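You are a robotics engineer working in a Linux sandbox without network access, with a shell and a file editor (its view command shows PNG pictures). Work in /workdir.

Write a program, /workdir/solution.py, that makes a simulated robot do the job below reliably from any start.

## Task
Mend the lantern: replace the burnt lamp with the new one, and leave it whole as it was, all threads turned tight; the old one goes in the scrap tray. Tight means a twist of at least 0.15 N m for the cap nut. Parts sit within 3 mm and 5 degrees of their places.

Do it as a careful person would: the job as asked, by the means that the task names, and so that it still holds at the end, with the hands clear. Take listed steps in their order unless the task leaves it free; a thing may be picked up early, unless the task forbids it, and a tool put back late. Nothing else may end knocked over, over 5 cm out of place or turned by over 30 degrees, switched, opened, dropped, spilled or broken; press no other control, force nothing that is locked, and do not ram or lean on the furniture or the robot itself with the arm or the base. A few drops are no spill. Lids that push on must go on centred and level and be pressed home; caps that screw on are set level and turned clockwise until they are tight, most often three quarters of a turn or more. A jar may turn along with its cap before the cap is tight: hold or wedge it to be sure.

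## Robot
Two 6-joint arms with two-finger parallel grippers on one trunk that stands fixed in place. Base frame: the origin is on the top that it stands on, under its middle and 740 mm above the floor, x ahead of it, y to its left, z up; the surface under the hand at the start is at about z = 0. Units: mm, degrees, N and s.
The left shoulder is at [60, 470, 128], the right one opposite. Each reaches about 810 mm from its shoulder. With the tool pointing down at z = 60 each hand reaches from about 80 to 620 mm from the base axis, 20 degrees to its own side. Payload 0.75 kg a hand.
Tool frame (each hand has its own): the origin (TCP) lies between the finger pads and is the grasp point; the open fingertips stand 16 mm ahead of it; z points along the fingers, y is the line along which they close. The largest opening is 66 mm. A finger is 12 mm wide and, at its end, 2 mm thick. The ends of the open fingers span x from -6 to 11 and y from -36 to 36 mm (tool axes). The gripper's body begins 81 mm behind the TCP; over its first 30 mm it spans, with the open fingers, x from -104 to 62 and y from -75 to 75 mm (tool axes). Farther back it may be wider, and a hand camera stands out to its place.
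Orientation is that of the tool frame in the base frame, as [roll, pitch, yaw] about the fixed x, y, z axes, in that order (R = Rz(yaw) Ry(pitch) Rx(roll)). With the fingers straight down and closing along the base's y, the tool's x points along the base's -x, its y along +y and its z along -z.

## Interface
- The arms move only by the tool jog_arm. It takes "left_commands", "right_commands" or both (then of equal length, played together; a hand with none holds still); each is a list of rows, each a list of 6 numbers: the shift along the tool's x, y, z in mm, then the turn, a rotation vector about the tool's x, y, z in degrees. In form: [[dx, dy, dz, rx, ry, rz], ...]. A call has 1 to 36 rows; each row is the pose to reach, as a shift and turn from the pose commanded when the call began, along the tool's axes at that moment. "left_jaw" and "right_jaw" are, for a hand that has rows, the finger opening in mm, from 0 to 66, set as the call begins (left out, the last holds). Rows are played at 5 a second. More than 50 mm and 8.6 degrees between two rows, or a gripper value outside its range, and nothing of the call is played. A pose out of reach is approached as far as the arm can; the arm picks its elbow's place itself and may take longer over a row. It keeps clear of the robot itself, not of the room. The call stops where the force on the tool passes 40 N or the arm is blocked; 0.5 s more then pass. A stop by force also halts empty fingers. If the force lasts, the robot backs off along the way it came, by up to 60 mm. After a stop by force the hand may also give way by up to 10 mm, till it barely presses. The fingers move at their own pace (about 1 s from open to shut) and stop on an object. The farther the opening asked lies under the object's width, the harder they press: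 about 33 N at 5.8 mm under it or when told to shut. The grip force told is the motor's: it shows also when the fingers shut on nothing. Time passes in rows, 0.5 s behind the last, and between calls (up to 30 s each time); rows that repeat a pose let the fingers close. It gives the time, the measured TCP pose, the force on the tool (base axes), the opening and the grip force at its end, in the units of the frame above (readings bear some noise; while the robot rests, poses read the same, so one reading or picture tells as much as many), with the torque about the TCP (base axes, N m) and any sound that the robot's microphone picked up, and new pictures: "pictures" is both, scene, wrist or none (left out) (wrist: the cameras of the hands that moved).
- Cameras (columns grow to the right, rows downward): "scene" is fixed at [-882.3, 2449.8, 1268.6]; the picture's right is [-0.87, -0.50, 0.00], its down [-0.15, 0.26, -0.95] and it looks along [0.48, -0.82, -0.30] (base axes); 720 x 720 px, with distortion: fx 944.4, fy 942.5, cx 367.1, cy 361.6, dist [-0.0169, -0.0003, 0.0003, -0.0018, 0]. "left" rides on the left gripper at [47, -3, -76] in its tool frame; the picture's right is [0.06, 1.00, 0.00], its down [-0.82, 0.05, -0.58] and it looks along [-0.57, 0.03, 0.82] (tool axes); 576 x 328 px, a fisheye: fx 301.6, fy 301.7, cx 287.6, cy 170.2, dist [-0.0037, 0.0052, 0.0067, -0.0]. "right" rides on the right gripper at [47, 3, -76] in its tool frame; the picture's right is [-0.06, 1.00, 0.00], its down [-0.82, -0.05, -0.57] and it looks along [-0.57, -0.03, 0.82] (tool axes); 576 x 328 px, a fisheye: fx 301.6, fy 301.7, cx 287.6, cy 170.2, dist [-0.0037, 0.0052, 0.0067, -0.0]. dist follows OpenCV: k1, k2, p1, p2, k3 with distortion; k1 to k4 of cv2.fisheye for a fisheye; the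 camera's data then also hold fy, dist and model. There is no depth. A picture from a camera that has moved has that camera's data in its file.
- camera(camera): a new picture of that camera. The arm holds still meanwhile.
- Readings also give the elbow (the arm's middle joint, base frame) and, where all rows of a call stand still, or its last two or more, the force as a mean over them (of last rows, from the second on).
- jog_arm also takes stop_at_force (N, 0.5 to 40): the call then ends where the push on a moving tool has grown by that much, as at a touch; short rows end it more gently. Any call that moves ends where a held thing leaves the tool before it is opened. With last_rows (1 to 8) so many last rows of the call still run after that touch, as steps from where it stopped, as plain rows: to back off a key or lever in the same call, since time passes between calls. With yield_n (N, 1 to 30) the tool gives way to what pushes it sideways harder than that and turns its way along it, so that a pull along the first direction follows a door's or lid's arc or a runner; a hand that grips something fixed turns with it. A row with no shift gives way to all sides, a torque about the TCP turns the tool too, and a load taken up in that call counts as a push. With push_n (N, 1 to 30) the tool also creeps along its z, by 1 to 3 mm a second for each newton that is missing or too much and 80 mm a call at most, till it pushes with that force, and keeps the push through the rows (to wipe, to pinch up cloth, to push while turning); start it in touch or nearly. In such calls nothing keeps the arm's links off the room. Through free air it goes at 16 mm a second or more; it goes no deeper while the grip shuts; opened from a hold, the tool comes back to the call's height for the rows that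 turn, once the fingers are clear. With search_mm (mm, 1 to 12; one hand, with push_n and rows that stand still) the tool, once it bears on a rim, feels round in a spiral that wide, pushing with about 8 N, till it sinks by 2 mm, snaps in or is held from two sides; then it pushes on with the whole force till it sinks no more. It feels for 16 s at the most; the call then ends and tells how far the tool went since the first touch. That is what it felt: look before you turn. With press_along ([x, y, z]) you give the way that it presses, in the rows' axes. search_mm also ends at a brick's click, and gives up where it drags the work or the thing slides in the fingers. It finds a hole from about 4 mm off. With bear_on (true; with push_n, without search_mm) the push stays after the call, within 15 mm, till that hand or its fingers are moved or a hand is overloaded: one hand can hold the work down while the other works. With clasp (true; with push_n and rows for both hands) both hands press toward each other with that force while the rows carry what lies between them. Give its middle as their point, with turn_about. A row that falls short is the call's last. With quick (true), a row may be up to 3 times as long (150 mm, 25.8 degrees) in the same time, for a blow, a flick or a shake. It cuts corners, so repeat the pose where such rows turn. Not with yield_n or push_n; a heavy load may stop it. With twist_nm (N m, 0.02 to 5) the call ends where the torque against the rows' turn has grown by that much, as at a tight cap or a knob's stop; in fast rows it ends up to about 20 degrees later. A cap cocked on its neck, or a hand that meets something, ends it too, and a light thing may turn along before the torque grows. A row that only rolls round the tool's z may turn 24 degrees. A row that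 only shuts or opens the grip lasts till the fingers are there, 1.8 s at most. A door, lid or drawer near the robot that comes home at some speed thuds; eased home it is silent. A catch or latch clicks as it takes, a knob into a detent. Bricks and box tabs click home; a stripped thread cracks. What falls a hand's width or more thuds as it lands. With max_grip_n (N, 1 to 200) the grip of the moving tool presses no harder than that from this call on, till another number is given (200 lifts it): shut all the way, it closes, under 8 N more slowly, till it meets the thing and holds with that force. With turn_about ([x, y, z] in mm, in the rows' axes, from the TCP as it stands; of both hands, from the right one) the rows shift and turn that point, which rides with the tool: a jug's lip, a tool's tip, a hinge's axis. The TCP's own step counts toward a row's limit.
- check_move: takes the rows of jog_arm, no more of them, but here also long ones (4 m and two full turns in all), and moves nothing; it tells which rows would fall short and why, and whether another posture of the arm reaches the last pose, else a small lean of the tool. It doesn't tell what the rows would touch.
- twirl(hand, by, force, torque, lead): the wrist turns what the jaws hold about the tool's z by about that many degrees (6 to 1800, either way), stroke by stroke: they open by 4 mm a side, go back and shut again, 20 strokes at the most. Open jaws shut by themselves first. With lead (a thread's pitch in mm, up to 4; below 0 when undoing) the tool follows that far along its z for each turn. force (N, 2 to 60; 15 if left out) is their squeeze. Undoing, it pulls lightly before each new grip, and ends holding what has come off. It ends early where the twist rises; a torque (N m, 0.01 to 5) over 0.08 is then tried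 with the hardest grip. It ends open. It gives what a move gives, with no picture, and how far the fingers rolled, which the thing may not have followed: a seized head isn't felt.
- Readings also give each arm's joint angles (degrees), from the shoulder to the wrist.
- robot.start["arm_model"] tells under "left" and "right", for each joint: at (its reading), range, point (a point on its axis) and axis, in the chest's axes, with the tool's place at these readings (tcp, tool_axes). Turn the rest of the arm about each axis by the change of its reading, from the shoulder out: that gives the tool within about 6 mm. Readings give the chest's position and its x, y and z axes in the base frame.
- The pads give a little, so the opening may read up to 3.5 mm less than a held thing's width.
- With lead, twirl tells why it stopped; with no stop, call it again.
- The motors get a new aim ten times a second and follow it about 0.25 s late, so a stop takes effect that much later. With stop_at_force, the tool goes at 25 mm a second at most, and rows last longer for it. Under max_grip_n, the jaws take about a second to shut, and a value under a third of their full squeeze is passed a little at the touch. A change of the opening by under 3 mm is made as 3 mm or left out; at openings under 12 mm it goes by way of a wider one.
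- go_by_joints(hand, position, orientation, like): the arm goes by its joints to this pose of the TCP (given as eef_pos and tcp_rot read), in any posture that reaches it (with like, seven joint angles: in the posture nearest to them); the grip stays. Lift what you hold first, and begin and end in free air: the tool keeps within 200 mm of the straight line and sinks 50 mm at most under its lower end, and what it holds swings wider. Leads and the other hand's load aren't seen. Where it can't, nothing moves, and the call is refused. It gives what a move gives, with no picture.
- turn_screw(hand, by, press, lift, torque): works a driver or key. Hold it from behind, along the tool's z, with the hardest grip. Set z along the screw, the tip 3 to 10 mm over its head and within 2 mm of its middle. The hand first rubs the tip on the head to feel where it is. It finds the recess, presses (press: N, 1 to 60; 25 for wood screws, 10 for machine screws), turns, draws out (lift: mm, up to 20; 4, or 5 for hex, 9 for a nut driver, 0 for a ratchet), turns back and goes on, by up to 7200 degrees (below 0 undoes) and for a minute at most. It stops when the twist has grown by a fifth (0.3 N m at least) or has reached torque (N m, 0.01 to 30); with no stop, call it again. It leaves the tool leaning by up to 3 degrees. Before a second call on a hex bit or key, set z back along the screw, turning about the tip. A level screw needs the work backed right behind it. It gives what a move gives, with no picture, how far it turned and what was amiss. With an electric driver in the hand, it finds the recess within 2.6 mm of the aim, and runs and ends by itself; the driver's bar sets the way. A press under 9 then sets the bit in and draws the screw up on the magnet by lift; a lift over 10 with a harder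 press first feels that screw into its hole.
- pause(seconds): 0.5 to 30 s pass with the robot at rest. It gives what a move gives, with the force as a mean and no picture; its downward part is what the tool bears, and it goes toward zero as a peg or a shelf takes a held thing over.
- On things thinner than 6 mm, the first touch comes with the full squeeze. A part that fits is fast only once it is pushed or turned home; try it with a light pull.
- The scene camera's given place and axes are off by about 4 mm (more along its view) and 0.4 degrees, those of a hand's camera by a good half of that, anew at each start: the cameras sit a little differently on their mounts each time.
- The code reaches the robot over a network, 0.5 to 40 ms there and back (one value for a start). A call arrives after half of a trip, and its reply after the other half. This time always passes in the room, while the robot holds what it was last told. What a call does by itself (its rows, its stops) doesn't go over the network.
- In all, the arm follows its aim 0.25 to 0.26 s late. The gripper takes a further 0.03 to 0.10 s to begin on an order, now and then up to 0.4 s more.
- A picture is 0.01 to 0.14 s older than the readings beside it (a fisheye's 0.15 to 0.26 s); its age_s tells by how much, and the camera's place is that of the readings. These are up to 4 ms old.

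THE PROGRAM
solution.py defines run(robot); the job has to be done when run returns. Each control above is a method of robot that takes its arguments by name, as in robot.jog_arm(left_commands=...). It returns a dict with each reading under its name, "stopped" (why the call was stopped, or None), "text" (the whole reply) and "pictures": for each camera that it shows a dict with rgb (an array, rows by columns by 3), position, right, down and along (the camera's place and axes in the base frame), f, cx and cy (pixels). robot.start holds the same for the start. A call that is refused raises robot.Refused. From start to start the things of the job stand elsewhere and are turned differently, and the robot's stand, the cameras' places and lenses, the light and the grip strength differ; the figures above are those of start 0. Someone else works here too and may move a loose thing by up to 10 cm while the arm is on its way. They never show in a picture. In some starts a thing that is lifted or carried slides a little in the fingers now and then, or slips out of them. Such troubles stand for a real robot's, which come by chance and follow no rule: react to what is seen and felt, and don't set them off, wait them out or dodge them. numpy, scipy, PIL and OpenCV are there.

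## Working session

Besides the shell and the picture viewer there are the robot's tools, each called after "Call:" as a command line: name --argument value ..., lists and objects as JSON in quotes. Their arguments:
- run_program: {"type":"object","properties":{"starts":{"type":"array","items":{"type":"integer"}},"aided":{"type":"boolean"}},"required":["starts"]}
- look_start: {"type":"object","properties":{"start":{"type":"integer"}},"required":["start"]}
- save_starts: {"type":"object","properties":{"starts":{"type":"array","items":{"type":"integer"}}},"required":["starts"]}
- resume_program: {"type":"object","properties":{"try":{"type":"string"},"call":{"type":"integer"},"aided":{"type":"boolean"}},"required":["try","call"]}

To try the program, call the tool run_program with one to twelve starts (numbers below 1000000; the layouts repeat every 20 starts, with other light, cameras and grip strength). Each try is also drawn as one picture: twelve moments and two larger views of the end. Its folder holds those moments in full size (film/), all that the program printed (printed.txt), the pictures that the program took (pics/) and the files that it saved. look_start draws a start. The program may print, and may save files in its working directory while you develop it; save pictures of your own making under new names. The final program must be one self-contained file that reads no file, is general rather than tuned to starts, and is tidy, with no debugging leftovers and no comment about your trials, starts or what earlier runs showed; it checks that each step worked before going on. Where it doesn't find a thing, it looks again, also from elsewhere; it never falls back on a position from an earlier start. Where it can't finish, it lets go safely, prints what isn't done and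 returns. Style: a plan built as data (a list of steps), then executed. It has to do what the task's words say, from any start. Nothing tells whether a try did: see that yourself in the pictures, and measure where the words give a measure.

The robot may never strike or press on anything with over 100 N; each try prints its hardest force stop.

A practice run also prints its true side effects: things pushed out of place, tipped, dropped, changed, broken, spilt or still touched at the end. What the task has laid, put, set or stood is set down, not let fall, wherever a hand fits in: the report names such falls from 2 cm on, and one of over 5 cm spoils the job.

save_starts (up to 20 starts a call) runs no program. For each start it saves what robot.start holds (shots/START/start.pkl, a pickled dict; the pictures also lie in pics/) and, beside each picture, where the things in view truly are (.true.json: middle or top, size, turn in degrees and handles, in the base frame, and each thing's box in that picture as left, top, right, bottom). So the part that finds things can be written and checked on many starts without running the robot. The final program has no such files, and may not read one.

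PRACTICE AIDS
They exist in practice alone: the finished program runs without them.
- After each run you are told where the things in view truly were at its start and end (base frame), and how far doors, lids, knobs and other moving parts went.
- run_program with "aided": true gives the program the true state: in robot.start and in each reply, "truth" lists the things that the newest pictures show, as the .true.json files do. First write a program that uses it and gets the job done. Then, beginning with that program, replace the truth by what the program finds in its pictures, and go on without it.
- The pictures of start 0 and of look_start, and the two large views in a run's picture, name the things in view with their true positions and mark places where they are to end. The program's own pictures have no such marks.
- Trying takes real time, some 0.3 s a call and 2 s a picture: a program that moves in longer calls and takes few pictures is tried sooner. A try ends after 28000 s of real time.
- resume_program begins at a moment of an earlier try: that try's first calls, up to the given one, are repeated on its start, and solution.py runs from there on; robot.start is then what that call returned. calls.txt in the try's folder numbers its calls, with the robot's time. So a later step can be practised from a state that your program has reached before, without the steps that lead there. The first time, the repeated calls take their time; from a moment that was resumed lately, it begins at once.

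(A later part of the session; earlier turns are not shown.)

```bash
cd /workdir && cat dev/sc.py | head -20; python3 dev/sc.py 025 2>&1 | tail -30; for s in 2 4 11 12 14; do awk '/STEP 14/,0' runs/025_start$s/dbg.txt | grep -A12 TWIST | grep ' nut ' | cut -c1-120; done | head -30
```

```text
# score statistics of doubted bodies per step:  python3 dev/sc.py RUN [first step]
import pickle,glob,sys,collections,numpy as np
T=collections.OrderedDict()
for d in sorted(glob.glob(f'/workdir/runs/{sys.argv[1]}*')):
    S=pickle.load(open(d+'/shots.pkl','rb')); st=pickle.load(open(d+'/states.pkl','rb')); cnt=collections.Counter()
    for s in S:
        step=max(x['step'] for x in st if x['call']<s['call']); cnt[step]+=1
        if step<int((sys.argv+[3])[2]): continue
        for k,v in s['scores'].items():
            T.setdefault((step,cnt[step]),{}).setdefault(k+('*' if s['held']==k else ''),[]).append(v)
for key in sorted(T): print(*key,'|',', '.join('%s %.0f/%.0f'%(k,100*min(v),100*np.median(v)) for k,v in T[key].items() if max(v)>.15))
11 18 | tube* 57/72
11 19 | tube* 45/45
12 1 | board 70/81, base 83/86, lower ring 89/92, new lamp 95/98, tube 70/80
12 2 | board 81/85, upper ring 92/92
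12 3 | board 63/65, upper ring 2/91
12 4 | upper ring* 95/96, board 80/80, base 85/85, lower ring 94/94, new lamp 97/97, tube 84/84
12 5 | upper ring* 90/92, board 82/82
12 6 | upper ring* 84/89, board 80/80, base 83/83, lower ring 92/92, new lamp 99/99, tube 78/78
12 7 | board 76/78, base 73/78, new lamp 78/87, tube 72/75, upper ring 4/88, upper ring* 87/89
12 8 | board 79/79, base 78/87, new lamp 82/83, tube 60/67, upper ring 92/94
13 1 | board 76/79, base 79/83, new lamp 81/85, tube 65/83, upper ring 86/88
13 2 | board 79/86, hood 99/100
13 3 | board 76/84, hood 100/100
13 4 | hood* 99/100
13 5 | hood* 93/95
13 6 | board 74/77, base 51/57, hood 93/96
14 1 | board 69/77, base 52/58, hood 91/94
14 2 | board 81/83, left nut 72/78
14 3 | board 85/92, left nut 0/88
14 4 | left nut* 87/93, board 79/79, base 70/70, hood 96/96
14 5 | left nut* 90/96, board 82/82
14 6 | board 73/75, base 46/57, hood 93/94, left nut 76/82
14 7 | board 85/85
15 1 | board 72/76, base 49/53, hood 90/92
15 2 | board 77/80, right nut 76/82
15 3 | board 89/92, right nut 90/94
15 4 | right nut* 93/93
15 5 | right nut* 89/93
15 6 | board 71/74, hood 91/94, right nut 69/82, right nut* 96/96
15 7 | board 75/75, hood 91/91, right nut 76/76
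#573       left nut 0.81 [ -0.5  49.3 116.4   0.3   1.    0. ] TRUE-me [ 0.4 -0.5 -1.6] tilt 0
#573 === STEP 15 screw the right nut tight real 1443 cpu 43
#678       right nut 0.81 [ -0.7 -46.8 116.1   0.2   0.9   0.1] TRUE-me [-0.4 -0.3 -1.3] tilt 0
#577       left nut 0.97 [ -0.6  48.9 115.9   0.1   0.3  -0.1] TRUE-me [-0.4 -1.  -1.1] tilt 0
#577 === STEP 15 screw the right nut tight real 1413 cpu 42
#692       right nut 0.91 [ -0.7 -47.  115.6   0.    0.3   0.2] TRUE-me [-0.3 -1.1 -0.8] tilt 0
#535       left nut 0.96 [ -0.6  48.8 115.4   0.2   0.5  -0.1] TRUE-me [-0.5 -0.9 -0.6] tilt 0
#535 === STEP 15 screw the right nut tight real 1394 cpu 42
#655       right nut 0.82 [ -0.8 -46.7 115.6   0.2   0.5   0. ] TRUE-me [-0.2 -0.4 -0.8] tilt 0
#636       left nut 0.76 [ -0.7  48.9 115.7   0.3   0.4   0. ] TRUE-me [-0.4 -1.  -0.9] tilt 0
#636 === STEP 15 screw the right nut tight real 1536 cpu 43
#749       right nut 0.69 [ -0.8 -46.6 116.    0.5   0.5   0. ] TRUE-me [-0.3 -0.5 -1.2] tilt 0
#603       left nut 0.82 [ -0.7  49.1 115.9   0.2   0.1  -0. ] TRUE-me [-0.4 -0.2 -1.1] tilt 0
#603 === STEP 15 screw the right nut tight real 1490 cpu 45
#729       right nut 0.76 [ -0.6 -47.  115.5   0.4   0.5   0. ] TRUE-me [-0.5 -0.1 -0.7] tilt 0
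```

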